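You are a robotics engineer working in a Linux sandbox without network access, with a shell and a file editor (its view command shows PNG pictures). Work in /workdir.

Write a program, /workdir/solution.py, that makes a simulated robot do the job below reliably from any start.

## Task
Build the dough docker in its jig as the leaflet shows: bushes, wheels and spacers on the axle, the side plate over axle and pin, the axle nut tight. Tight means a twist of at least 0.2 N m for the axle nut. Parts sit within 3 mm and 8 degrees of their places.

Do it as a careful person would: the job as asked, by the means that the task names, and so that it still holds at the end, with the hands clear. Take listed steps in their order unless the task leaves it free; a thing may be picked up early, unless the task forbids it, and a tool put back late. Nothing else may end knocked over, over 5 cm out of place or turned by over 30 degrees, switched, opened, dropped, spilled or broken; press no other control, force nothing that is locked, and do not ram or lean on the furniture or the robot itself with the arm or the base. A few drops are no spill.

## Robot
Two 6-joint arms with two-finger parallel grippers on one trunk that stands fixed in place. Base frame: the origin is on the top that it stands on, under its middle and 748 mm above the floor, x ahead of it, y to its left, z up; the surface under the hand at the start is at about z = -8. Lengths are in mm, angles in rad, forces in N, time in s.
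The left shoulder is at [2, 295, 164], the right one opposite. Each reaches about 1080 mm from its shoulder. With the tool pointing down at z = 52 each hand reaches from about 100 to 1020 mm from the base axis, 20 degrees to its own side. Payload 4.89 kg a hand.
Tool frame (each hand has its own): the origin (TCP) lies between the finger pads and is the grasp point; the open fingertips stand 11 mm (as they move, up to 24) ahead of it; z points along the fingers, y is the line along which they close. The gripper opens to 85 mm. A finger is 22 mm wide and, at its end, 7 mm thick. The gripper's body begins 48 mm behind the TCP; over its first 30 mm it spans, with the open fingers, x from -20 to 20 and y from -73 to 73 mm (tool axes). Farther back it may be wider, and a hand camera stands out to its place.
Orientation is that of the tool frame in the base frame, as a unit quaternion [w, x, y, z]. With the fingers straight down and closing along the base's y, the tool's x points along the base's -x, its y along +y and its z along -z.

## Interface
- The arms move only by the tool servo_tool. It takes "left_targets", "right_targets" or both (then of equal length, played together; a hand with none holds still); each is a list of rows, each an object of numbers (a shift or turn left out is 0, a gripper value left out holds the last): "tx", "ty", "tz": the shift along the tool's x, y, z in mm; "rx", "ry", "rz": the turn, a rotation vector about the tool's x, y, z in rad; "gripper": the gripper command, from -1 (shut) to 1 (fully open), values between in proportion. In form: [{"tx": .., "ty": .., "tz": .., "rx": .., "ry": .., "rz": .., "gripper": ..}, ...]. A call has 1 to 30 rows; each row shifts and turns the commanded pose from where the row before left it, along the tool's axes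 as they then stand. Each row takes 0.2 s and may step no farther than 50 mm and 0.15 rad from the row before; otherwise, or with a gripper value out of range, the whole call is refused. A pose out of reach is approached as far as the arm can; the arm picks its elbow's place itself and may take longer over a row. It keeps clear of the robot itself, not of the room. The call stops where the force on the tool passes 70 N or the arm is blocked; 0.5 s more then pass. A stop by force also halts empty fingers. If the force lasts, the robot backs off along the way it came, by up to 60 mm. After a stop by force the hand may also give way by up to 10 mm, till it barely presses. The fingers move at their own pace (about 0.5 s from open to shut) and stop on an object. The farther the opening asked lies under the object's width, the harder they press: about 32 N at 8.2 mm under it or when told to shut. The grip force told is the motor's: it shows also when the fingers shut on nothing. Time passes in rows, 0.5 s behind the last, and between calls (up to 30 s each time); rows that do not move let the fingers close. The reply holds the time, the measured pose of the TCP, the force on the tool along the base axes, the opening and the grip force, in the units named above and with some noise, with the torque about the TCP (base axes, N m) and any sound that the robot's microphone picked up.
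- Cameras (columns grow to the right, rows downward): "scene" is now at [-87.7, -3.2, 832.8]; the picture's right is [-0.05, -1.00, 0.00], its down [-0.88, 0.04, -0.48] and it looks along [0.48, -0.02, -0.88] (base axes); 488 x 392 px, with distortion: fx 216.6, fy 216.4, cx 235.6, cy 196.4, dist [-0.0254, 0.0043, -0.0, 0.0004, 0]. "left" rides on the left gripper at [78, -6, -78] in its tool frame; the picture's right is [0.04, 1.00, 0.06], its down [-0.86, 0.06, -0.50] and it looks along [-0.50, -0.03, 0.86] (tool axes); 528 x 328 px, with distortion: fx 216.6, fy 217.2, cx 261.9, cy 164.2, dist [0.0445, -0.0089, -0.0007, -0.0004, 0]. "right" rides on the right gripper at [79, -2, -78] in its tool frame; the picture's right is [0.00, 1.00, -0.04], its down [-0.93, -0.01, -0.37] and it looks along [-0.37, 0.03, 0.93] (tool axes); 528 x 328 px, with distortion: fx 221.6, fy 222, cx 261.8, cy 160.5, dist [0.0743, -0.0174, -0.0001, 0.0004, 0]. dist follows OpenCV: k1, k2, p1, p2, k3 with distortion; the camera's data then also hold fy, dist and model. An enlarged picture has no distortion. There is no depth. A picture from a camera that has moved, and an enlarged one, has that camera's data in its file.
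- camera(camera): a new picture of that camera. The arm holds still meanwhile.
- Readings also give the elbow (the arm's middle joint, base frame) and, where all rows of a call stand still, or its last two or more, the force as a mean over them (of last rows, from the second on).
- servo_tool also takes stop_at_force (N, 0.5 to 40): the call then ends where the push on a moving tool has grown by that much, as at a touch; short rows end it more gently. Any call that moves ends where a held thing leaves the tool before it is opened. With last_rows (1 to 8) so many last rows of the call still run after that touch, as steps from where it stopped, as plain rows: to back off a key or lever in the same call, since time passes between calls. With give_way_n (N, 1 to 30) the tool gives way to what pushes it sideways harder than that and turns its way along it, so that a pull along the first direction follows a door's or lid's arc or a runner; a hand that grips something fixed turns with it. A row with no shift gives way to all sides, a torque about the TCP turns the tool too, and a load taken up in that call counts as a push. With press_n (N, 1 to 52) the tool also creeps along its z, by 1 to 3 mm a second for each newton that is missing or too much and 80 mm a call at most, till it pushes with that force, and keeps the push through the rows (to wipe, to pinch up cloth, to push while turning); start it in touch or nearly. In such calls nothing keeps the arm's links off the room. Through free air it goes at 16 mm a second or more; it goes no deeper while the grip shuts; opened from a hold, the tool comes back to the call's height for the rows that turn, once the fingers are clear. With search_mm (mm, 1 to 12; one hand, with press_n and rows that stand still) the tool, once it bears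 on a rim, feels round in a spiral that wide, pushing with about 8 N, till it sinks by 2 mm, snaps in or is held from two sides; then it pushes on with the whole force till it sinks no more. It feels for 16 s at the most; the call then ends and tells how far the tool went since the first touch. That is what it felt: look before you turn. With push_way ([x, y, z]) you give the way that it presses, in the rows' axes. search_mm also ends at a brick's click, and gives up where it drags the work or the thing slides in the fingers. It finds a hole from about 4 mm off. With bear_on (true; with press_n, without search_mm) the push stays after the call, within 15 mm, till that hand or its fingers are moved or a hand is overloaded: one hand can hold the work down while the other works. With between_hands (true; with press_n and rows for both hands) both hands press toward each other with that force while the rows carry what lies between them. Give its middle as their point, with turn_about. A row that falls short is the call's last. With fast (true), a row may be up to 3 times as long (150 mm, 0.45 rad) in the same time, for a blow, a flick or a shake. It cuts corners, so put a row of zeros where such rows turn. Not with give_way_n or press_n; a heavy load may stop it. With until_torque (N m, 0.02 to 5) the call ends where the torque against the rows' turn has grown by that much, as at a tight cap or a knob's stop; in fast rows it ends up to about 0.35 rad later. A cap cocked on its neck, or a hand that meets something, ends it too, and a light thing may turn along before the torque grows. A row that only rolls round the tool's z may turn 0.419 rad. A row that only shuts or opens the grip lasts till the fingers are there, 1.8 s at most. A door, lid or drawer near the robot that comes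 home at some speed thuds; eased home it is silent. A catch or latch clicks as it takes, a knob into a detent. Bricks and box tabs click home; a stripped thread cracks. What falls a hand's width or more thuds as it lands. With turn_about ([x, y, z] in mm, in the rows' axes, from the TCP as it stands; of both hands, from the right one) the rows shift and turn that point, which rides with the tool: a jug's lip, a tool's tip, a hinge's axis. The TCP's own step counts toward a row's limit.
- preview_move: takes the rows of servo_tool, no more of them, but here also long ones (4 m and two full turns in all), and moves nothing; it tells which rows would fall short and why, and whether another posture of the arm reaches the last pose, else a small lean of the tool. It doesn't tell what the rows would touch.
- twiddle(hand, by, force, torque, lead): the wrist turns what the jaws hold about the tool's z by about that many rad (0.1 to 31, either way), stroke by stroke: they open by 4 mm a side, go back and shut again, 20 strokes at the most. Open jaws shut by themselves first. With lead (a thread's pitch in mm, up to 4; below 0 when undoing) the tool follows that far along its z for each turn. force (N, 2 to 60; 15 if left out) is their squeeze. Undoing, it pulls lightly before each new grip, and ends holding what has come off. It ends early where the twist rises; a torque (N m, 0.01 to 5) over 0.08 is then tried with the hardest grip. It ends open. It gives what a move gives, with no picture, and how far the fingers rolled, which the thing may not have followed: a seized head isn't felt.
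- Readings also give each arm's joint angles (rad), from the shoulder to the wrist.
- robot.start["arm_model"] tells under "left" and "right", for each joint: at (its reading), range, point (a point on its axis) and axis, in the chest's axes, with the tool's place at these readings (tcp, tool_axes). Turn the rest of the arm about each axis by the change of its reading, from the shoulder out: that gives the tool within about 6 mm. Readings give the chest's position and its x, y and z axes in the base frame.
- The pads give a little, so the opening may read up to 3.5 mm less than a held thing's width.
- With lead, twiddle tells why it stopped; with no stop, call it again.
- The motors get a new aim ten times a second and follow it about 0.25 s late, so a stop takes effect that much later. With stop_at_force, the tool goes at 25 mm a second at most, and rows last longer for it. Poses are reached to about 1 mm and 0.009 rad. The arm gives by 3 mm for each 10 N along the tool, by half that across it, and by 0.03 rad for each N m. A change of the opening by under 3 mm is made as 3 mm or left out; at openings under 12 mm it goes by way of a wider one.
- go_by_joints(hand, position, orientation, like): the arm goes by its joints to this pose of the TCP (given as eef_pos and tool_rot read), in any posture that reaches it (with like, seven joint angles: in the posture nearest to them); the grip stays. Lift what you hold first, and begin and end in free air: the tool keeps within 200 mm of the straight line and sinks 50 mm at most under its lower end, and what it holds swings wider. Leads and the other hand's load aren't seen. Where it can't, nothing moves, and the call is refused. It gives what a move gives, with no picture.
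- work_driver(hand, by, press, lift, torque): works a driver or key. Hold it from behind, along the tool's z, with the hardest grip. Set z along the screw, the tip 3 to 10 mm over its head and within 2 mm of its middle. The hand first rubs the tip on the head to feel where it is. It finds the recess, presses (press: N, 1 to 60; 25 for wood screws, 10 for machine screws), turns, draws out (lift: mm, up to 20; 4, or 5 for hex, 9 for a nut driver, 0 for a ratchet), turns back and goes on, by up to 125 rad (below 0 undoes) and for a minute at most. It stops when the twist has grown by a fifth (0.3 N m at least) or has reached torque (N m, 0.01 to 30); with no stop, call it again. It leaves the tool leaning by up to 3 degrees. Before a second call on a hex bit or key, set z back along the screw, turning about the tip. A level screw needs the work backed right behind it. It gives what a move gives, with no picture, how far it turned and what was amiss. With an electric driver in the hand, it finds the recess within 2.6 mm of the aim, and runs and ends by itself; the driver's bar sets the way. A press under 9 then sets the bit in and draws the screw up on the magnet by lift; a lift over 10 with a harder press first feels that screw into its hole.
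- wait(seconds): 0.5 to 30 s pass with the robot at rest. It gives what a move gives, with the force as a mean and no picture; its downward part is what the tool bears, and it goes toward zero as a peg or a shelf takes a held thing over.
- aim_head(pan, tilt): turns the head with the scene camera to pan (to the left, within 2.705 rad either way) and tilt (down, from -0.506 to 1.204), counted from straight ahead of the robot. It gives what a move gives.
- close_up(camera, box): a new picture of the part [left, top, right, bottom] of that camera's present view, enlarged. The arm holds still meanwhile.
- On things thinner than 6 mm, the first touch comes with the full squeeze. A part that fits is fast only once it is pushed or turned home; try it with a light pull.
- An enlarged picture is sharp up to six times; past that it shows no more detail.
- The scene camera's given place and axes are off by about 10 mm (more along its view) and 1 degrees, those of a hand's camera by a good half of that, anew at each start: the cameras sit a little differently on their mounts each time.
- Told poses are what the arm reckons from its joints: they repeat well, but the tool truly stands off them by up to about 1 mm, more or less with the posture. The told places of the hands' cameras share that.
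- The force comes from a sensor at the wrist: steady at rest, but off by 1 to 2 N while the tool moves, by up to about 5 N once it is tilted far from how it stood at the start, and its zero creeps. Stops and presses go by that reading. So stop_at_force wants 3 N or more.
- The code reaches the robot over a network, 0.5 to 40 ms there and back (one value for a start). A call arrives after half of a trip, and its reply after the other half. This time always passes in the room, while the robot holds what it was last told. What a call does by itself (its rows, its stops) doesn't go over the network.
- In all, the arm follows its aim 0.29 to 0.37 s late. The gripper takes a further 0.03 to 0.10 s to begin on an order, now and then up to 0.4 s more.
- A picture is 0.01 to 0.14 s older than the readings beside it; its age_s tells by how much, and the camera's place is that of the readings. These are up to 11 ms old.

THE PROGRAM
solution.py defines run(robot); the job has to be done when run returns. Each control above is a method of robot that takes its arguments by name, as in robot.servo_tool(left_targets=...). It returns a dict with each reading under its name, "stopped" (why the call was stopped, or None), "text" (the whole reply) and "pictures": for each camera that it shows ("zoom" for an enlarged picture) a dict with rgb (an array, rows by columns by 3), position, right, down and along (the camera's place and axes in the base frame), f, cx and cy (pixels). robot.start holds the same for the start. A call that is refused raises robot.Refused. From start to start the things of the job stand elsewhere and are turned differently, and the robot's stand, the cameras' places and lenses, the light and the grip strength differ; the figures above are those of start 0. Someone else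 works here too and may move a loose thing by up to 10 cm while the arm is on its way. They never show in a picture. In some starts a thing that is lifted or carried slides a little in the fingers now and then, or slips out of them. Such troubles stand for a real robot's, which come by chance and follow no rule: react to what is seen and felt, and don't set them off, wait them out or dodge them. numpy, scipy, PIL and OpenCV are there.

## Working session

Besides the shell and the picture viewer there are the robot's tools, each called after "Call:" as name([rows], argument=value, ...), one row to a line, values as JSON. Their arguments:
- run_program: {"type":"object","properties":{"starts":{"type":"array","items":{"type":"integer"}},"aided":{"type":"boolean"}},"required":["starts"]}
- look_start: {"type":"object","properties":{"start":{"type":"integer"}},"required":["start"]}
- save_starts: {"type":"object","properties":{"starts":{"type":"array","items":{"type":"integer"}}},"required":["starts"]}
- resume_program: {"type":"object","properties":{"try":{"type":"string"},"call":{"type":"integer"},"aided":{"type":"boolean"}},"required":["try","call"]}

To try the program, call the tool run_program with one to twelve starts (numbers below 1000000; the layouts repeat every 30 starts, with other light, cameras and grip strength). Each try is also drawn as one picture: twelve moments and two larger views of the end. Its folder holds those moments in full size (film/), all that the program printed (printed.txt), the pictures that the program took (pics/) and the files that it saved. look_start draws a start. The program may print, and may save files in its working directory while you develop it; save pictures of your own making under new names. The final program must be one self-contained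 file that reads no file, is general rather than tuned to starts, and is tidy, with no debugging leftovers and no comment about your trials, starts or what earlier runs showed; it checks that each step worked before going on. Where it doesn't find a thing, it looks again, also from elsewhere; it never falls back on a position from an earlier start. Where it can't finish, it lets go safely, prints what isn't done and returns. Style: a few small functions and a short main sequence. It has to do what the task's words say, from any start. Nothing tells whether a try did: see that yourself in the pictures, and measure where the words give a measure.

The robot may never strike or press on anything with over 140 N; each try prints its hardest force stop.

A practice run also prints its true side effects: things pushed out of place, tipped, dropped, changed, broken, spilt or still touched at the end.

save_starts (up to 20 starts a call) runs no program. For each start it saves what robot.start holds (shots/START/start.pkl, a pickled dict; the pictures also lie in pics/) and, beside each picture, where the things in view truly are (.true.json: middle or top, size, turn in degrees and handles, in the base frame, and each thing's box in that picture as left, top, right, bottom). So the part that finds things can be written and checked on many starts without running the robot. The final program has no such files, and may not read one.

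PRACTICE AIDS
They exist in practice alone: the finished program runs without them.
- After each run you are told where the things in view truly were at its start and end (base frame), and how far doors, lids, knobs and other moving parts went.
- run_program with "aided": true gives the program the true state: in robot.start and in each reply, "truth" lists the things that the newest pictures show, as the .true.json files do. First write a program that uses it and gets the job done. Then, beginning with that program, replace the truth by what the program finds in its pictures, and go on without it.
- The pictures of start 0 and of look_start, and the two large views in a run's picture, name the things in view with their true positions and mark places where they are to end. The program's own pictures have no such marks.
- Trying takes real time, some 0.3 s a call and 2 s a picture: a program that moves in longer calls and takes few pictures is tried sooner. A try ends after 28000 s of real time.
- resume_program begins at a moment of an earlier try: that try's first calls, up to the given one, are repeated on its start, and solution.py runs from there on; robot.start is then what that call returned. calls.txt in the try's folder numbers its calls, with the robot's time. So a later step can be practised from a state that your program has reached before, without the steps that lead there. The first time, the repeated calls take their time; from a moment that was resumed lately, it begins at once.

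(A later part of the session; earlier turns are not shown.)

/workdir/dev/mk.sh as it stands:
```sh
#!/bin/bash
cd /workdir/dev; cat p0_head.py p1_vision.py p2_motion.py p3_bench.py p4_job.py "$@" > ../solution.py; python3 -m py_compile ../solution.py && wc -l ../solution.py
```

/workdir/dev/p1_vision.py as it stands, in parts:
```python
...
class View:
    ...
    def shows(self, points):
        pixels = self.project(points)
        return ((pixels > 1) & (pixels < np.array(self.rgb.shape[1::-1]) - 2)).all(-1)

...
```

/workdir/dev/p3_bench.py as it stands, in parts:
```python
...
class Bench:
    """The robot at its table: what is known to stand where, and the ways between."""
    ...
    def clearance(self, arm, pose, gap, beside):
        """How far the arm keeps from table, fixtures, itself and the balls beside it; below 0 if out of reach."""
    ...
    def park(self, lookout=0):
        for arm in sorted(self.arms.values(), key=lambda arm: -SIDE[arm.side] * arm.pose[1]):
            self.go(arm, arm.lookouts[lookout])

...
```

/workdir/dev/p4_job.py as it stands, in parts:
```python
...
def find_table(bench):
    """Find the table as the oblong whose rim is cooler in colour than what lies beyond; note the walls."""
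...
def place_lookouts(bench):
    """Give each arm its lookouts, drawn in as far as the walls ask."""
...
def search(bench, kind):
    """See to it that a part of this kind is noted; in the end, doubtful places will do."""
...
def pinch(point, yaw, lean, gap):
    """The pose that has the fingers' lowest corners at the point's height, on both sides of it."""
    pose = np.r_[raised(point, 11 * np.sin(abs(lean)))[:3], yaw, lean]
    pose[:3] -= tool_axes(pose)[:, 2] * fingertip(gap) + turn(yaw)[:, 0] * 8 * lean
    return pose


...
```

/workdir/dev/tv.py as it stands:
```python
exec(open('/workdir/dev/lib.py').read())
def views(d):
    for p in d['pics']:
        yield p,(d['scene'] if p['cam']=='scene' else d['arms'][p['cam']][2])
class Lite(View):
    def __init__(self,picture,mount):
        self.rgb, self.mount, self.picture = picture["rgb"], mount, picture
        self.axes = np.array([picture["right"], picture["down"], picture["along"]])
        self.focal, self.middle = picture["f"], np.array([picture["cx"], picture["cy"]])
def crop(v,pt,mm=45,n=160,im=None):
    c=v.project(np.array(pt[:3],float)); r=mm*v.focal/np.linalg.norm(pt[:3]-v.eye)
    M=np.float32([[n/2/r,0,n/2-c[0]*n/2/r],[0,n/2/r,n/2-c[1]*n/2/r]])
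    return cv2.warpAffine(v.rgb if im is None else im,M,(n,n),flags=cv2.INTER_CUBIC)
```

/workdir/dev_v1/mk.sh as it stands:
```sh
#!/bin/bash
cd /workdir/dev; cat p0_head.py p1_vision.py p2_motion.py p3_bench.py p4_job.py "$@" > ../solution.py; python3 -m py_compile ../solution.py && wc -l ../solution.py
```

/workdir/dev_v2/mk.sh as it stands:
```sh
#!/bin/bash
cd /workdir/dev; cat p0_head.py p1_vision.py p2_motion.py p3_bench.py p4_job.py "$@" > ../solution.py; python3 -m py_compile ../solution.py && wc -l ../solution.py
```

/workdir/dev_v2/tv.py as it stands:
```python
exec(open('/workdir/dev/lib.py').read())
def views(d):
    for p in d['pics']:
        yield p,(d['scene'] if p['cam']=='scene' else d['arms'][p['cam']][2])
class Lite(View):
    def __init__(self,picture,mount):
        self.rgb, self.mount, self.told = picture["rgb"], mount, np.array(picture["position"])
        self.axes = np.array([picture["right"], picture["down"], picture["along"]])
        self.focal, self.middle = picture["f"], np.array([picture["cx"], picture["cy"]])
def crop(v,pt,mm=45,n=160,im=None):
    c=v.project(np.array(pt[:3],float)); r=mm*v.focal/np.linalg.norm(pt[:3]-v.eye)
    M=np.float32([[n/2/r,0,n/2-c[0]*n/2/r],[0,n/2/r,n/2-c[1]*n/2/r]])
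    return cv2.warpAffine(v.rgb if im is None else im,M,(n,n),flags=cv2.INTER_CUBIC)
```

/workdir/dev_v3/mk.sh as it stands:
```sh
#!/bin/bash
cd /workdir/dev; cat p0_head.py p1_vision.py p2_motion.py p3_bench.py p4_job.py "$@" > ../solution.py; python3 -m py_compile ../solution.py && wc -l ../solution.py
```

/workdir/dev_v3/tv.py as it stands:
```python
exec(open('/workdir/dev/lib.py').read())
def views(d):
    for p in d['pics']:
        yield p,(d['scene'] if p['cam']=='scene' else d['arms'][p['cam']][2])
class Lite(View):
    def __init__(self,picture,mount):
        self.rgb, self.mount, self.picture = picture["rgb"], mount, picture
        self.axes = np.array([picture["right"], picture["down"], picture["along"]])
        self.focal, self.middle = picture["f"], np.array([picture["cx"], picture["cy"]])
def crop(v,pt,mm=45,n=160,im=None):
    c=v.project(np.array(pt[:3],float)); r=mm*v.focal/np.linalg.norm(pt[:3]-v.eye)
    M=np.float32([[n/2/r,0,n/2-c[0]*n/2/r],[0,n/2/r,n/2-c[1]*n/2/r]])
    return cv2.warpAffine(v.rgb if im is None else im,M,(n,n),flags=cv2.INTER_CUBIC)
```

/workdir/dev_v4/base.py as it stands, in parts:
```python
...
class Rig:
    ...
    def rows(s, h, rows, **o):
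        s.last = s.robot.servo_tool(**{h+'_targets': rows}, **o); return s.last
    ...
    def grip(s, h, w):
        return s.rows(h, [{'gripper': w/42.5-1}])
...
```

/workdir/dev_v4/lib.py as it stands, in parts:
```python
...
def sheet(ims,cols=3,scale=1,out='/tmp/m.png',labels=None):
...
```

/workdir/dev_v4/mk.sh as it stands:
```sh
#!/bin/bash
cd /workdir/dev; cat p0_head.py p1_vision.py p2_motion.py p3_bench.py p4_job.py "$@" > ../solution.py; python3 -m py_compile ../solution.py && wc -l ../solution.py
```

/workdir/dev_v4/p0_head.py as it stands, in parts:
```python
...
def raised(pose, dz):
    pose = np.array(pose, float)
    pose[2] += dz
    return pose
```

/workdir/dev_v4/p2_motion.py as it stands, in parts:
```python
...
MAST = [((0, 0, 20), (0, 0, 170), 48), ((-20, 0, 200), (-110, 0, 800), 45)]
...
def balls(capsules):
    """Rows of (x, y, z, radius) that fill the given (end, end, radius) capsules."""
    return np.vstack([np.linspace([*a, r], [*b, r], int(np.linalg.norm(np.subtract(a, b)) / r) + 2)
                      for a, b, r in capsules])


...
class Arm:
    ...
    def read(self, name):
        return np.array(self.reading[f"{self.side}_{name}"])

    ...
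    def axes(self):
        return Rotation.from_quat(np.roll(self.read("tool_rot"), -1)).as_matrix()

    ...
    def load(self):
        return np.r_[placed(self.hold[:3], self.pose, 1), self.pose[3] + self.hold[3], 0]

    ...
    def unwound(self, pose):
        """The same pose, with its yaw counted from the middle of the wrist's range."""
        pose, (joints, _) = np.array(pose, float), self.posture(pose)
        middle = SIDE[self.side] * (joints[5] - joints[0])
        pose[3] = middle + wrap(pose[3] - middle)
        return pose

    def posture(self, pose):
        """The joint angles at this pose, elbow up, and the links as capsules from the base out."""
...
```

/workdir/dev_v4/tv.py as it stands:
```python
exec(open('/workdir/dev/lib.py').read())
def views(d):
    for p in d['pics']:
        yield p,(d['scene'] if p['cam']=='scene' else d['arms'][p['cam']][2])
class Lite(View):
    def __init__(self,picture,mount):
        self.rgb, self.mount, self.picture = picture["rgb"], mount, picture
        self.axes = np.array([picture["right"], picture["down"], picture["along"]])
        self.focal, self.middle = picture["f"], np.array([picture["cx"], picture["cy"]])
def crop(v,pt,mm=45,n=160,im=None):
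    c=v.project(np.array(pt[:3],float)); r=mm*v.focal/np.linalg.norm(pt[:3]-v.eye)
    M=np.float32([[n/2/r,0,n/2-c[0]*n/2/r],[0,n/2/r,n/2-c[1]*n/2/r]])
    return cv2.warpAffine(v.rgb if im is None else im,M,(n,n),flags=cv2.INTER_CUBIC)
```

View /workdir/runs/024_start17/film.png

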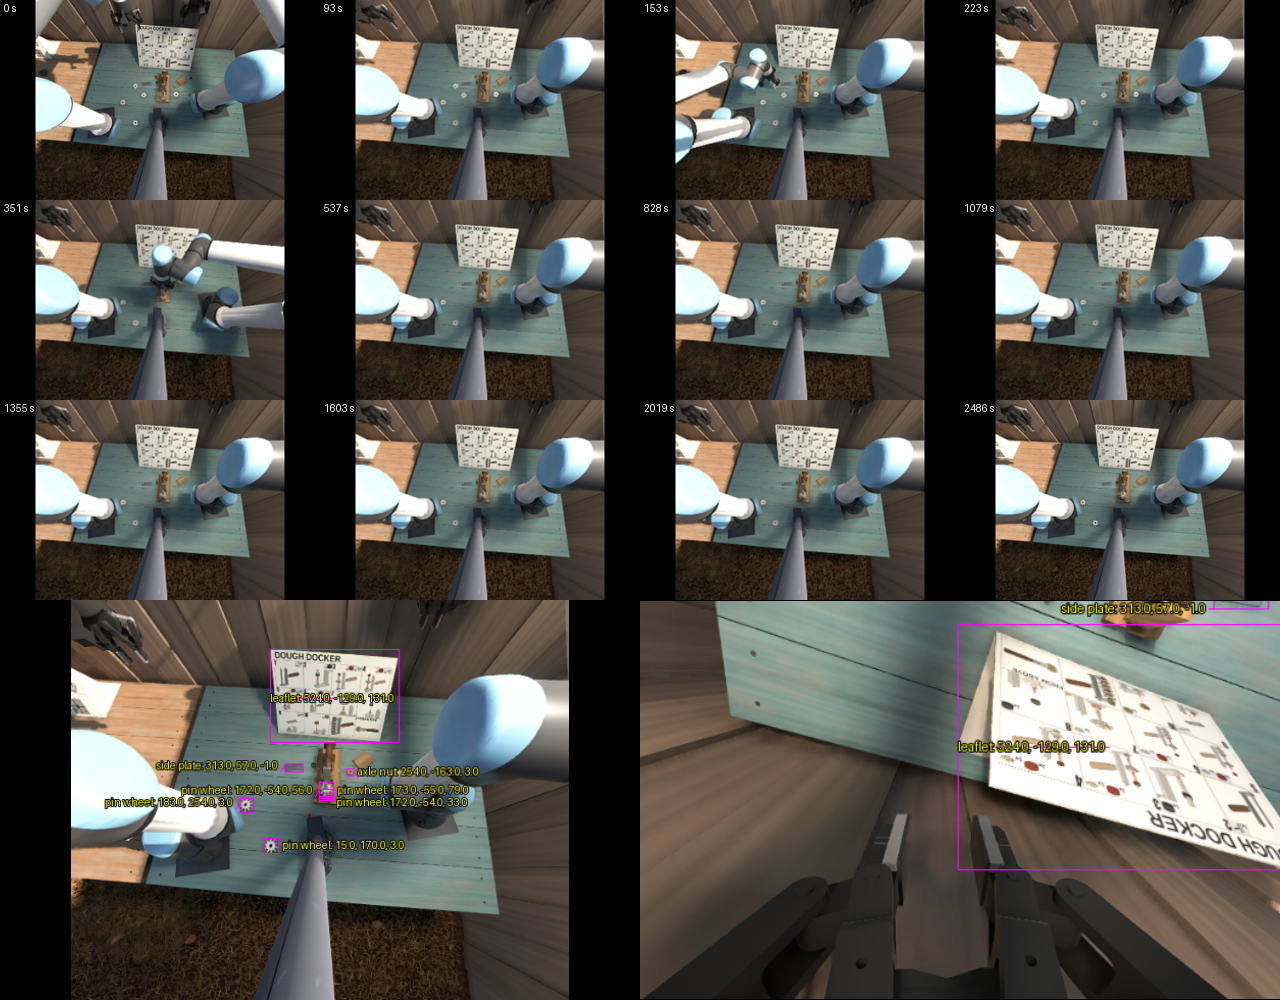

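```bash
cd /workdir; awk '/build \(6\)/{f=1} f' runs/024_start17/log.txt | grep "^< approach\|^!" | cut -c1-150 | head -70; grep preview runs/024_start17/log.txt | sed 's/.*(row [0-9]*: //; s/;.*//' | sort | uniq -c; grep -m1 SURVEY runs/024_start17/log.txt; awk '/build \(6\)/{f=1} f' runs/024_start17/log.txt | grep -B12 "in the way" | cut -c1-250; python3 - <<'EOF'
import pickle,numpy as np
np.set_printoptions(precision=2,suppress=True)
s=pickle.load(open('/workdir/shots/0/start.pkl','rb'))
print(s['arm_model']['right']); print(s['chest position'])
EOF
```

```text
< approach (right,[151.6 -361.7 -4.0 0.00 0.00],[161.7 -354.4 19.2 0.63 1.02],23.0,37.0,False,1.0,0.0) cpu 7.2
!  take Trouble('the right hand fell short')
< approach (right,[151.5 -361.7 -4.0 0.00 0.00],[161.6 -354.5 19.2 0.63 1.02],23.0,37.0,False,1.0,0.0) cpu 3.5
!  take Trouble('the right hand finds no clear way')
< approach (right,[151.5 -361.6 -4.0 0.00 0.00],[161.5 -354.3 19.2 0.63 1.02],23.0,37.0,False,1.0,0.0) cpu 3.6
!  take Trouble('the right hand fell short')
< approach (right,[151.5 -361.7 -4.0 0.00 0.00],[161.5 -354.4 19.2 0.63 1.02],23.0,37.0,False,1.0,0.0) cpu 4.0
!  take Trouble('the right hand fell short')
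!  approach Trouble('the right hand finds no clear way')
< approach (right,[151.2 -361.7 -4.0 0.00 0.00],[161.2 -354.4 19.2 0.63 1.02],23.0,37.0,False,1.0,0.0) cpu 3.6
!  take Trouble('the right hand finds no clear way')
< approach (right,[151.5 -361.7 -4.0 0.00 0.00],[161.6 -354.4 19.2 0.63 1.02],23.0,37.0,False,1.0,0.0) cpu 3.7
!  take Trouble('the right hand fell short')
< approach (right,[151.5 -361.7 -4.0 0.00 0.00],[161.5 -354.4 19.2 0.63 1.02],23.0,37.0,False,1.0,0.0) cpu 3.6
!  take Trouble('the right hand fell short')
< approach (right,[151.4 -361.5 -4.0 0.00 0.00],[161.4 -354.3 19.2 0.63 1.02],23.0,37.0,False,1.0,0.0) cpu 3.8
!  take Trouble('the right hand fell short')
< approach (right,[151.4 -361.8 -4.0 0.00 0.00],[161.4 -354.5 19.2 0.63 1.02],23.0,37.0,False,1.0,0.0) cpu 4.0
!  take Trouble('the right hand fell short')
!  approach Trouble('the right hand finds no clear way')
< approach (right,[151.4 -361.6 -4.0 0.00 0.00],[161.4 -354.3 19.2 0.63 1.02],23.0,30.0,False,1.0,0.0) cpu 3.8
!  take Trouble('the right hand finds no clear way')
!  approach Trouble('the right hand finds no clear way')
< approach (right,[151.6 -361.5 -4.0 0.00 0.00],[161.6 -354.2 19.2 0.63 1.02],23.0,37.0,False,1.0,0.0) cpu 3.7
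!  take Trouble('the right hand fell short')
< approach (right,[151.5 -361.7 -4.0 0.00 0.00],[161.5 -354.4 19.2 0.63 1.02],23.0,37.0,False,1.0,0.0) cpu 3.9
!  take Trouble('the right hand fell short')
!  approach Trouble('the right hand finds no clear way')
!  approach Trouble('the right hand finds no clear way')
!  approach Trouble('the right hand finds no clear way')
!  approach Trouble('the right hand finds no clear way')
!  approach Trouble('the left hand finds no clear way')
!  approach Trouble('the left hand finds no clear way')
< approach (right,[151.5 -361.4 -4.0 0.00 0.00],[161.5 -354.1 19.2 0.63 1.02],23.0,37.0,False,1.0,0.0) cpu 3.7
!  take Trouble('the right hand finds no clear way')
!  approach Trouble('the right hand finds no clear way')
!  approach Trouble('the left hand finds no clear way')
< approach (right,[151.7 -361.6 -4.0 0.00 0.00],[163.5 -357.8 19.2 0.31 1.02],23.0,30.0,False,1.0,0.0) cpu 4.5
!  take Trouble('something is in the way at the spacer')
!  approach Trouble('the right hand finds no clear way')
!  approach Trouble('the right hand finds no clear way')
< approach (right,[151.3 -361.9 -4.0 0.00 0.00],[161.3 -354.6 19.2 0.63 1.02],23.0,37.0,False,1.0,0.0) cpu 3.7
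!  take Trouble('the right hand fell short')
< approach (right,[151.4 -361.8 -4.0 0.00 0.00],[161.4 -354.5 19.2 0.63 1.02],23.0,37.0,False,1.0,0.0) cpu 3.7
!  take Trouble('the right hand finds no clear way')
!  approach Trouble('the right hand finds no clear way')
!  approach Trouble('the left hand finds no clear way')
!  approach Trouble('the left hand finds no clear way')
< approach (right,[151.5 -361.7 -4.0 0.00 0.00],[161.5 -354.4 19.2 0.63 1.02],23.0,30.0,False,1.0,0.0) cpu 3.6
!  take Trouble('the right hand finds no clear way')
!  approach Trouble('the right hand finds no clear way')
< approach (right,[151.4 -361.5 -4.0 0.00 0.00],[161.5 -354.2 19.2 0.63 1.02],23.0,37.0,False,1.0,0.0) cpu 3.5
!  take Trouble('the right hand fell short')
< approach (right,[151.4 -361.5 -4.0 0.00 0.00],[161.5 -354.2 19.2 0.63 1.02],23.0,30.0,False,1.0,0.0) cpu 3.7
!  take Trouble('the right hand finds no clear way')
!  build Trouble('the spacer could not be fitted')
    332 the arm would meet the robot's body
SURVEY bush 11 ((bush,[310.2 -304.1 -4.0 0.00 0.00]),(bush,[308.1 -22.2 -4.0 0.00 0.00]),(wheel,[12.9 168.4 -4.0 0.59 0.00]),(spacer,[165.0 -264.5 -4.0 0.00 0.00]),(wheel,[184.1 -157.0 -4.0 0.44 0.00]),(nut,[255.2 -162.1 -4.0 0.00 0.00]),(plate,[311.4 58.2 -4.0 1.50 0.00]),(wheel,[179.3 252.5 -4.0 0.44 0.00]),(wheel,[299.5 148.3 -4.0 0.57 0.00]),(wheel,[213.3 90.6 -4.0 0.35 0.00]),(spacer,[360.2 -21.1 -4.0 0.00 0.00])) wood 350 cpu 13
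   1030 servo r t1827 12  [163.6, -356.7, 90.9] F [-0.6, -1.4, 0.5] gap 37.6 0.0  
   1031 servo r t1828 1  [163.6, -356.7, 91.0] F [-0.5, -1.3, 0.5] gap 30.4 0.1  
> locate (right,spacer,[151.5 -361.4 -4.0 0.00 0.00])
  SIGHT 1032 spacer [151.5 -361.4 -4.0 0.00 0.00] -> [0.2 -0.2 0.0 0.00 0.00] ev 1.02 
   1034 servo r t1831 2  [166.3, -297.7, 100.7] F [-0.8, -1.6, 0.9] gap 30.4 0.1  
  SIGHT 1035 spacer [151.5 -361.4 -4.0 0.00 0.00] -> None 
< locate [151.7 -361.6 -4.0 0.00 0.00] cpu 3.7
< approach (right,[151.7 -361.6 -4.0 0.00 0.00],[163.5 -357.8 19.2 0.31 1.02],23.0,30.0,False,1.0,0.0) cpu 4.5
> take (spacer,(right,[151.7 -361.6 -4.0 0.00 0.00],[163.5 -357.8 19.2 0.31 1.02],23.0,30.0,False,1.0,0.0))
   1037 servo r t1834 2  [163.3, -357.9, 81.5] F [-0.6, -1.3, 0.9] gap 30.4 0.0  
   1038 servo r t1838 20 {'stop_at_force': 6} [162.9, -358.1, 78.6] F [-1.0, -1.2, 0.5] gap 30.4 0.1  
   1039 servo r t1845 30 {'stop_at_force': 4} [162.9, -358.1, 78.6] F [-1.1, -1.1, 0.4] gap 30.4 0.1  
!  take Trouble('something is in the way at the spacer')
{'at': [-0.13963, -0.27855, 0.0, 1.71374, 1.43588, 1.57115, -0.13945], 'range': [[-2.96706, 2.96706], [-1.65806, 1.95477], [0.0, 0.0], [0.03491, 2.86234], [-1.15192, 4.76475], [-2.96706, 2.96706], [-3.05433, 3.05433]], 'point': [[60.0, -420.0, 0.0], [79.2, -283.3, 0.0], [79.2, -283.3, 0.0], [-54.7, -396.8, 408.7], [329.9, -450.9, 461.6], [347.6, -325.1, 461.6], [446.6, -339.1, 361.7]], 'axis': [[0.0, 0.0, 1.0], [0.1393, 0.9903, 0.0], [0.0, 0.0, 0.0], [0.1393, 0.9903, 0.0], [-0.1393, -0.9903, 0.0], [-0.9903, 0.1393, -0.0006], [0.0006, -0.0005, -1.0]], 'slides': [False, False, False, False, False, False, False], 'tcp': [446.7, -339.2, 219.7], 'tool_axes': [[-1.0, 0.0002, -0.0006], [0.0002, 1.0, -0.0005], [0.0006, -0.0005, -1.0]]}
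[0.1, 0.1, 164.1]
```

```bash
cd /workdir; cat > /tmp/a.py <<'EOF'
exec(open('/workdir/dev/tv.py').read())
d=pickle.load(open('/workdir/runs/024_start17/dbg.pkl','rb'))
ims=[];L=[]
for pt in (np.array([152.,-363,3]),np.array([90.,-10,3])):
  seen=set();n=0
  for p,m in views(d):
    v=Lite(p,m); key=tuple((v.eye/40).round())+((p['call']//25,) if p['cam']=='scene' and p['call']<300 else ())
    if v.shows(pt) and (pt-v.eye)@v.axes[2]>0 and v.focal/np.linalg.norm(pt-v.eye)>0.5 and key not in seen and n<12:
        seen.add(key); n+=1; ims.append(crop(v,pt,170,250)); L.append('%d %s'%(p['call'],p['cam']))
print(len(ims)); sheet(ims[:24],6,1,labels=L)
EOF
python3 /tmp/a.py
```

```text
19
```

View /tmp/m.png

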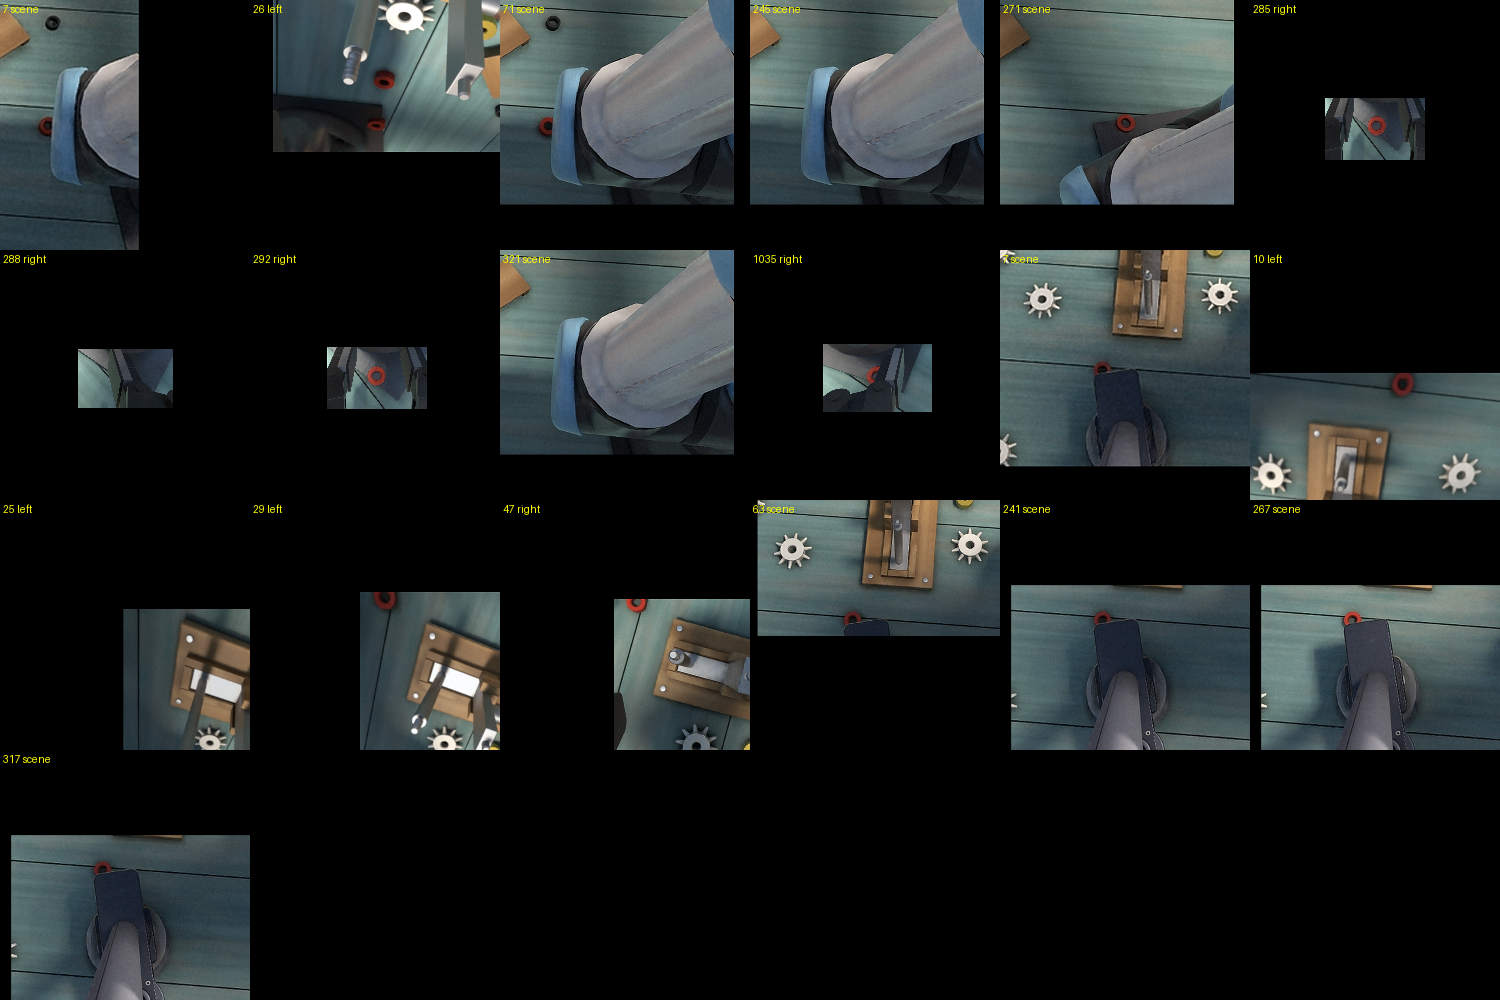

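```bash
cd /workdir/dev; cat > x_base.py <<'EOF'

import re
def probe(arm, poses, n):
    t=arm.robot.preview_move(**arm.rows(poses))['text']
    m=re.search(r'would fall short: rows? ([^(]*)\((.*)',t)
    return t, m
def run(robot):
    np.set_printoptions(precision=2,suppress=True)
    F=open('log.txt','w')
    b=Bench(robot); find_table(b); place_lookouts(b); b.park()
    arm=b.arms['right']; arm.grip(32)
    first=True
    for bearing in (0.55,0,1.1,1.6):
      d=np.array([np.cos(bearing),np.sin(bearing),0])
      for lean in (0.3,0.6,0.8,1.02,1.2,1.35):
        row=[]
        for dy in (-0.9,-0.45,0,0.45,0.9):
            R=np.arange(230,80,-6.)
            poses=[arm.unwound(pinch(arm.base*[1,1,0]+r*d+[0,0,-3],bearing+dy,lean,23)) for r in R]
            far=poses[0]+np.r_[80*d,0,0]
            lead=list(np.linspace(arm.pose,raised(far,60),5)[1:])
            t,m=probe(arm,lead+poses,4)
            if m and first: print(t[:900],file=F); first=False
            if m:
                k=int(re.findall(r'\d+',m.group(1))[0])-5
                why=m.group(2).split(':')[1].split(';')[0].replace(' the arm would meet the ','')[:16]
                row.append('%4.0f %-16s(%3.0f)'%(R[k] if k>=0 else 999,why,b.clearance(arm,poses[max(k,0)],32,balls(MAST))))
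            else: row.append('ok')
        print(bearing,lean,' | '.join(row),file=F,flush=True)
EOF
./mk.sh x_base.py
```

```text
1178 ../solution.py
```

Call:
run_program(starts=[17], aided=true)

```text
start 17: the program ran to its end; ended at 7 s after 126 calls; force stops 0; side effects: none; picture: runs/025_start17/film.png
truly, at the start (base frame, mm): 
truly, at the end (base frame, mm): pin wheel middle [183.0, -157.0, 3.0], turned 25.0 degrees; spacer ring middle [163.0, -264.0, 1.0], turned -47.0 degrees; pin wheel middle [215.0, 90.0, 3.0], turned 55.0 degrees; pin wheel middle [15.0, 170.0, 3.0], turned 69.0 degrees; spacer ring middle [361.0, -23.0, 1.0], turned 120.0 degrees; pin wheel middle [302.0, 148.0, 3.0], turned 176.0 degrees; pin wheel middle [183.0, 254.0, 3.0], turned -47.0 degrees; end bush middle [309.0, -23.0, 1.0], turned -53.0 degrees; side plate middle [313.0, 57.0, -1.0], turned -95.0 degrees; axle nut middle [254.0, -163.0, 3.0], turned -132.0 degrees; leaflet middle [524.0, -129.0, 131.0], turned -105.0 degrees
```

```bash
cd /workdir; cat $(ls -d runs/*_start17 | tail -1)/log.txt
```

```text
right hand would fall short: row 10, 11, 12, 13, 14, 15, 16, 17, 18, 19, 20, 21, 22, 23, 24, 25, 26, 27, 28, 29 (row 10: the arm would meet the robot's body; short by 5.0 mm and 0.0 rad; no clear posture reaches the last pose from here)
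0.55 0.3  200 robot's body    (-17) |  176 robot's body    (-23) |  158 robot's body    (-100) |  170 robot's body    (-100) |  194 robot's body    (-100)
0.55 0.6  158 robot's body    (-24) |  122 robot's body    (-31) |   98 robot's body    (-37) |  104 robot's body    (-100) |  128 robot's body    (-100)
0.55 0.8  134 robot's body    (-22) |   86 robot's body    (-35) |   86 robot's body    (-21) |   98 robot's body    (-16) |  116 robot's body    ( -4)
0.55 1.02  104 robot's body    (-16) | ok | ok |   92 robot's body    (-22) |  110 robot's body    (-10)
0.55 1.2  104 robot's body    (-16) | ok | ok |   86 robot's body    (-27) |  104 robot's body    (-16)
0.55 1.35   92 robot's body    (-27) | ok | ok | ok |   92 robot's body    (-27)
0 0.3  200 robot's body    (-17) |  176 robot's body    (-23) |  158 robot's body    (-100) |  170 robot's body    (-100) |  194 robot's body    (-100)
0 0.6  158 robot's body    (-24) |  122 robot's body    (-31) |   98 robot's body    (-37) |   98 robot's body    (-100) |  128 robot's body    (-100)
0 0.8  134 robot's body    (-22) |   98 robot's body    (-23) |   92 robot's body    (-15) |   92 robot's body    (-22) |  104 robot's body    (-15)
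0 1.02  104 robot's body    (-16) |   92 robot's body    (-22) | ok | ok |   98 robot's body    (-21)
0 1.2   98 robot's body    (-22) |   86 robot's body    (-27) | ok | ok |   92 robot's body    (-27)
0 1.35 ok | ok | ok | ok |   86 robot's body    (-33)
1.1 0.3  200 robot's body    (-17) |  176 robot's body    (-23) |  158 robot's body    (-100) |  164 robot's body    (-100) |  194 robot's body    (-100)
1.1 0.6  158 robot's body    (-24) |  122 robot's body    (-31) |   98 robot's body    (-37) |   98 robot's body    (-100) |  128 robot's body    (-100)
1.1 0.8  134 robot's body    (-22) |   98 robot's body    (-23) |   92 robot's body    (-15) |   92 robot's body    (-22) |  104 robot's body    (-15)
1.1 1.02  104 robot's body    (-16) |   92 robot's body    (-22) | ok | ok |   98 robot's body    (-21)
1.1 1.2   98 robot's body    (-22) |   86 robot's body    (-27) | ok | ok |  230 robot's body    (-35)
1.1 1.35 ok | ok | ok | ok |  230 robot's body    (-41)
1.6 0.3  200 robot's body    (-17) |  176 robot's body    (-23) |  158 robot's body    (-100) |  164 robot's body    (-100) |  194 robot's body    (-100)
1.6 0.6  158 robot's body    (-24) |  122 robot's body    (-31) |   98 robot's body    (-37) |  999 robot's body    (-35) |  999 robot's body    ( 18)
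1.6 0.8  134 robot's body    (-22) |   92 robot's body    (-29) |   92 robot's body    (-15) |  999 robot's body    (-65) |  999 robot's body    ( 16)
1.6 1.02  104 robot's body    (-16) | ok |  230 robot's body    (-52) |  999 robot's body    (-51) |  999 robot's body    ( 14)
1.6 1.2  104 robot's body    (-16) |  999 robot's body    ( -8) |  999 robot's body    (-49) |  999 robot's body    (-69) |  999 robot's body    (-18)
1.6 1.35   92 robot's body    (-27) |  999 robot's body    (-27) |  999 robot's body    (-43) |  999 robot's body    (-80) |  999 robot's body    (-48)
```

```bash
cd /workdir/dev; cat > x_base.py <<'EOF'

import re
def probe(arm, poses):
    t=arm.robot.preview_move(**arm.rows(poses))['text']
    m=re.search(r'would fall short: rows? ([^(]*)\((.*)',t)
    return t, ([int(x) for x in re.findall(r'\d+',m.group(1))] if m else [])
def run(robot):
    np.set_printoptions(precision=2,suppress=True)
    F=open('log.txt','w')
    b=Bench(robot); find_table(b); place_lookouts(b); b.park()
    arm=b.arms['right']; arm.grip(37)
    bearing=0.55
    d=np.array([np.cos(bearing),np.sin(bearing),0])
    R=np.arange(230,80,-6.)
    for lean,dy in ((1.02,0),(1.02,-0.3),(0.8,0),(0.6,0),(1.25,0)):
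        print('lean',lean,dy,R[0],R[-1],file=F)
        for z in range(110,-1,-10):
            poses=[arm.unwound(pinch(arm.base*[1,1,0]+r*d+[0,0,z-3],bearing+dy,lean,23)) for r in R]
            far=poses[0]+np.r_[80*d,0,0]
            lead=list(np.linspace(arm.pose,raised(far,60),5)[1:])
            t,bad=probe(arm,lead+poses)
            print('%3d'%z,''.join('#' if k+5 in bad else '.' for k in range(len(R))),[int(b.clearance(arm,p,37,balls(MAST))) for p in poses[12::2]],arm.posture(poses[20])[0], t[:60] if z==0 else '',file=F,flush=True)
EOF
./mk.sh x_base.py
```

```text
1171 ../solution.py
```

Call:
run_program(starts=[17], aided=true)

```text
start 17: the program ran to its end; ended at 7 s after 66 calls; force stops 0; side effects: none; picture: runs/026_start17/film.png
truly, at the start (base frame, mm): 
truly, at the end (base frame, mm): pin wheel middle [183.0, -157.0, 3.0], turned 25.0 degrees; spacer ring middle [163.0, -264.0, 1.0], turned -47.0 degrees; pin wheel middle [215.0, 90.0, 3.0], turned 55.0 degrees; pin wheel middle [15.0, 170.0, 3.0], turned 69.0 degrees; spacer ring middle [361.0, -23.0, 1.0], turned 120.0 degrees; pin wheel middle [302.0, 148.0, 3.0], turned 176.0 degrees; pin wheel middle [183.0, 254.0, 3.0], turned -47.0 degrees; end bush middle [309.0, -23.0, 1.0], turned -53.0 degrees; side plate middle [313.0, 57.0, -1.0], turned -95.0 degrees; axle nut middle [254.0, -163.0, 3.0], turned -132.0 degrees; leaflet middle [524.0, -129.0, 131.0], turned -105.0 degrees
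```

```bash
cd /workdir; cat $(ls -d runs/*_start17 | tail -1)/log.txt
```

```text
lean 1.02 0 230.0 86.0
110 ........................# [48, 36, 24, 13, 1, -9, -19] [ 0.13 -0.14  2.39  1.27  1.93 -0.23] 
100 ......................... [51, 39, 28, 16, 4, -6, -18] [ 0.13 -0.12  2.41  1.31  1.93 -0.23] 
 90 ......................... [50, 39, 27, 15, 3, -7, -19] [ 0.13 -0.1   2.42  1.35  1.93 -0.23] 
 80 ......................... [50, 38, 27, 15, 3, -8, -19] [ 0.13 -0.07  2.44  1.39  1.93 -0.23] 
 70 ......................### [51, 39, 27, 15, 4, -7, -18] [ 0.13 -0.05  2.45  1.42  1.93 -0.23] 
 60 .....................#### [52, 40, 29, 17, 6, -5, -16] [ 0.13 -0.02  2.46  1.47  1.93 -0.23] 
 50 .....................#### [53, 42, 30, 19, 8, -2, -13] [ 0.13  0.01  2.47  1.51  1.93 -0.23] 
 40 .....................#### [52, 40, 28, 17, 5, -5, -16] [ 0.13  0.04  2.48  1.55  1.93 -0.23] 
 30 .....................#### [43, 39, 27, 15, 4, -7, -18] [ 0.13  0.07  2.49  1.59  1.93 -0.23] 
 20 .....................#### [33, 33, 27, 15, 3, -8, -19] [ 0.13  0.11  2.5   1.63  1.93 -0.23] 
 10 .......................## [23, 23, 23, 15, 3, -7, -19] [ 0.13  0.14  2.51  1.67  1.93 -0.23] 
  0 ......................... [13, 13, 13, 13, 5, -6, -17] [ 0.13  0.18  2.52  1.72  1.93 -0.23] every row is in reach
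lean 1.02 -0.3 230.0 86.0
110 .......................## [37, 25, 14, 4, -4, -13, -23] [-0.07 -0.15  2.4   1.25  1.85 -0.17] 
100 .......................## [40, 29, 18, 8, -1, -13, -24] [-0.07 -0.13  2.41  1.29  1.85 -0.17] 
 90 ........................# [44, 32, 20, 8, -3, -14, -26] [-0.07 -0.11  2.43  1.32  1.85 -0.17] 
 80 ......................... [44, 32, 20, 8, -3, -15, -26] [-0.07 -0.08  2.44  1.36  1.85 -0.17] 
 70 ......................### [44, 32, 20, 9, -2, -14, -25] [-0.07 -0.05  2.45  1.4   1.85 -0.17] 
 60 ......................### [45, 34, 22, 10, 0, -12, -23] [-0.07 -0.03  2.47  1.44  1.85 -0.17] 
 50 .....................#### [47, 35, 24, 12, 1, -9, -20] [-0.07  0.    2.48  1.49  1.85 -0.17] 
 40 .....................#### [45, 33, 22, 10, 0, -12, -23] [-0.07  0.03  2.49  1.53  1.85 -0.17] 
 30 .....................#### [43, 32, 20, 9, -2, -14, -25] [-0.07  0.07  2.5   1.57  1.85 -0.17] 
 20 .....................#### [33, 32, 20, 8, -3, -15, -26] [-0.07  0.1   2.51  1.61  1.85 -0.17] 
 10 .......................## [23, 23, 20, 8, -3, -14, -26] [-0.07  0.13  2.52  1.65  1.85 -0.17] 
  0 ......................... [13, 13, 13, 9, -1, -13, -24] [-0.07  0.17  2.52  1.7   1.85 -0.17] every row is in reach
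lean 0.8 0 230.0 86.0
110 .......................## [46, 34, 22, 11, 0, -11, -21] [ 0.08 -0.37  2.45  1.34  1.9  -0.34] 
100 .......................## [49, 38, 26, 15, 4, -7, -18] [ 0.08 -0.35  2.47  1.38  1.9  -0.34] 
 90 ........................# [50, 38, 26, 15, 3, -8, -19] [ 0.08 -0.33  2.49  1.42  1.9  -0.34] 
 80 ........................# [50, 38, 26, 15, 3, -8, -19] [ 0.08 -0.31  2.51  1.46  1.9  -0.34] 
 70 ......................### [51, 39, 27, 15, 4, -7, -18] [ 0.08 -0.28  2.53  1.5   1.9  -0.34] 
 60 ....................##### [52, 40, 29, 17, 6, -5, -16] [ 0.08 -0.25  2.54  1.55  1.9  -0.34] 
 50 ....................##### [53, 41, 29, 17, 6, -5, -16] [ 0.08 -0.23  2.56  1.59  1.9  -0.34] 
 40 ....................##### [51, 39, 27, 15, 3, -8, -19] [ 0.08 -0.2   2.57  1.64  1.9  -0.34] 
 30 ....................##### [50, 38, 26, 14, 2, -9, -21] [ 0.08 -0.16  2.59  1.68  1.9  -0.34] 
 20 ....................##### [49, 37, 25, 13, 1, -10, -22] [ 0.08 -0.13  2.6   1.73  1.9  -0.34] 
 10 ......................### [49, 37, 25, 13, 1, -10, -22] [ 0.08 -0.09  2.61  1.78  1.9  -0.34] 
  0 ........................# [39, 38, 26, 14, 2, -9, -21] [ 0.08 -0.05  2.63  1.83  1.9  -0.34] right hand would fall short: row 29 (row 29: the arm would m
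lean 0.6 0 230.0 86.0
110 ....................##### [41, 30, 19, 6, -6, -18, -31] [-0.   -0.59  2.51  1.39  1.87 -0.47] 
100 ....................##### [44, 33, 20, 7, -4, -17, -30] [-0.   -0.58  2.53  1.43  1.87 -0.47] 
 90 ....................##### [40, 29, 19, 9, -2, -15, -29] [-0.   -0.56  2.55  1.47  1.87 -0.47] 
 80 ....................##### [35, 24, 14, 3, -5, -14, -27] [-0.   -0.54  2.58  1.51  1.87 -0.47] 
 70 .....................#### [31, 20, 9, -1, -11, -21, -29] [-0.   -0.52  2.6   1.55  1.87 -0.47] 
 60 ....................##### [28, 16, 5, -5, -16, -26, -36] [-0.   -0.5   2.62  1.59  1.87 -0.47] 
 50 ....................##### [25, 13, 1, -9, -20, -31, -41] [-0.   -0.47  2.64  1.64  1.87 -0.47] 
 40 ....................##### [23, 11, 0, -12, -23, -34, -45] [-0.   -0.45  2.66  1.68  1.87 -0.47] 
 30 ....................##### [21, 9, -2, -14, -25, -37, -48] [-0.   -0.41  2.68  1.74  1.87 -0.47] 
 20 .....................#### [21, 9, -3, -15, -26, -38, -49] [-0.   -0.38  2.69  1.79  1.87 -0.47] 
 10 ......................### [21, 9, -2, -14, -26, -38, -100] [-0.   -0.34  2.71  1.84  1.87 -0.47] 
  0 ......................### [22, 10, -1, -13, -25, -36, -100] [-0.   -0.3   2.73  1.9   1.87 -0.47] right hand would fall short: row 27, 28, 29 (row 27: the arm
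lean 1.25 0 230.0 86.0
110 ........................# [49, 37, 26, 14, 3, -7, -18] [ 0.16  0.07  2.34  1.19  1.94 -0.13] 
100 ........................# [52, 40, 28, 16, 5, -6, -17] [ 0.16  0.1   2.35  1.22  1.94 -0.13] 
 90 ......................... [51, 39, 27, 15, 4, -7, -19] [ 0.16  0.12  2.36  1.26  1.94 -0.13] 
 80 ......................... [51, 39, 27, 15, 3, -7, -19] [ 0.16  0.15  2.37  1.29  1.94 -0.13] 
 70 .....................#### [51, 39, 27, 16, 4, -7, -18] [ 0.16  0.18  2.38  1.33  1.94 -0.13] 
 60 .....................#### [45, 40, 29, 17, 6, -5, -16] [ 0.16  0.21  2.38  1.37  1.94 -0.13] 
 50 ....................##### [35, 35, 31, 19, 8, -2, -13] [ 0.16  0.24  2.39  1.4   1.94 -0.13] 
 40 ....................##### [25, 25, 25, 17, 6, -5, -16] [ 0.16  0.27  2.4   1.44  1.94 -0.13] 
 30 ....................##### [15, 15, 15, 15, 4, -7, -18] [ 0.16  0.3   2.4   1.48  1.94 -0.13] 
 20 ....................##### [5, 5, 5, 5, 3, -7, -19] [ 0.16  0.33  2.41  1.51  1.94 -0.13] 
 10 ......................### [-4, -4, -4, -4, -4, -7, -19] [ 0.16  0.36  2.41  1.55  1.94 -0.13] 
  0 ......................... [-14, -14, -14, -14, -14, -14, -17] [ 0.16  0.4   2.41  1.58  1.94 -0.13] every row is in reach
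```

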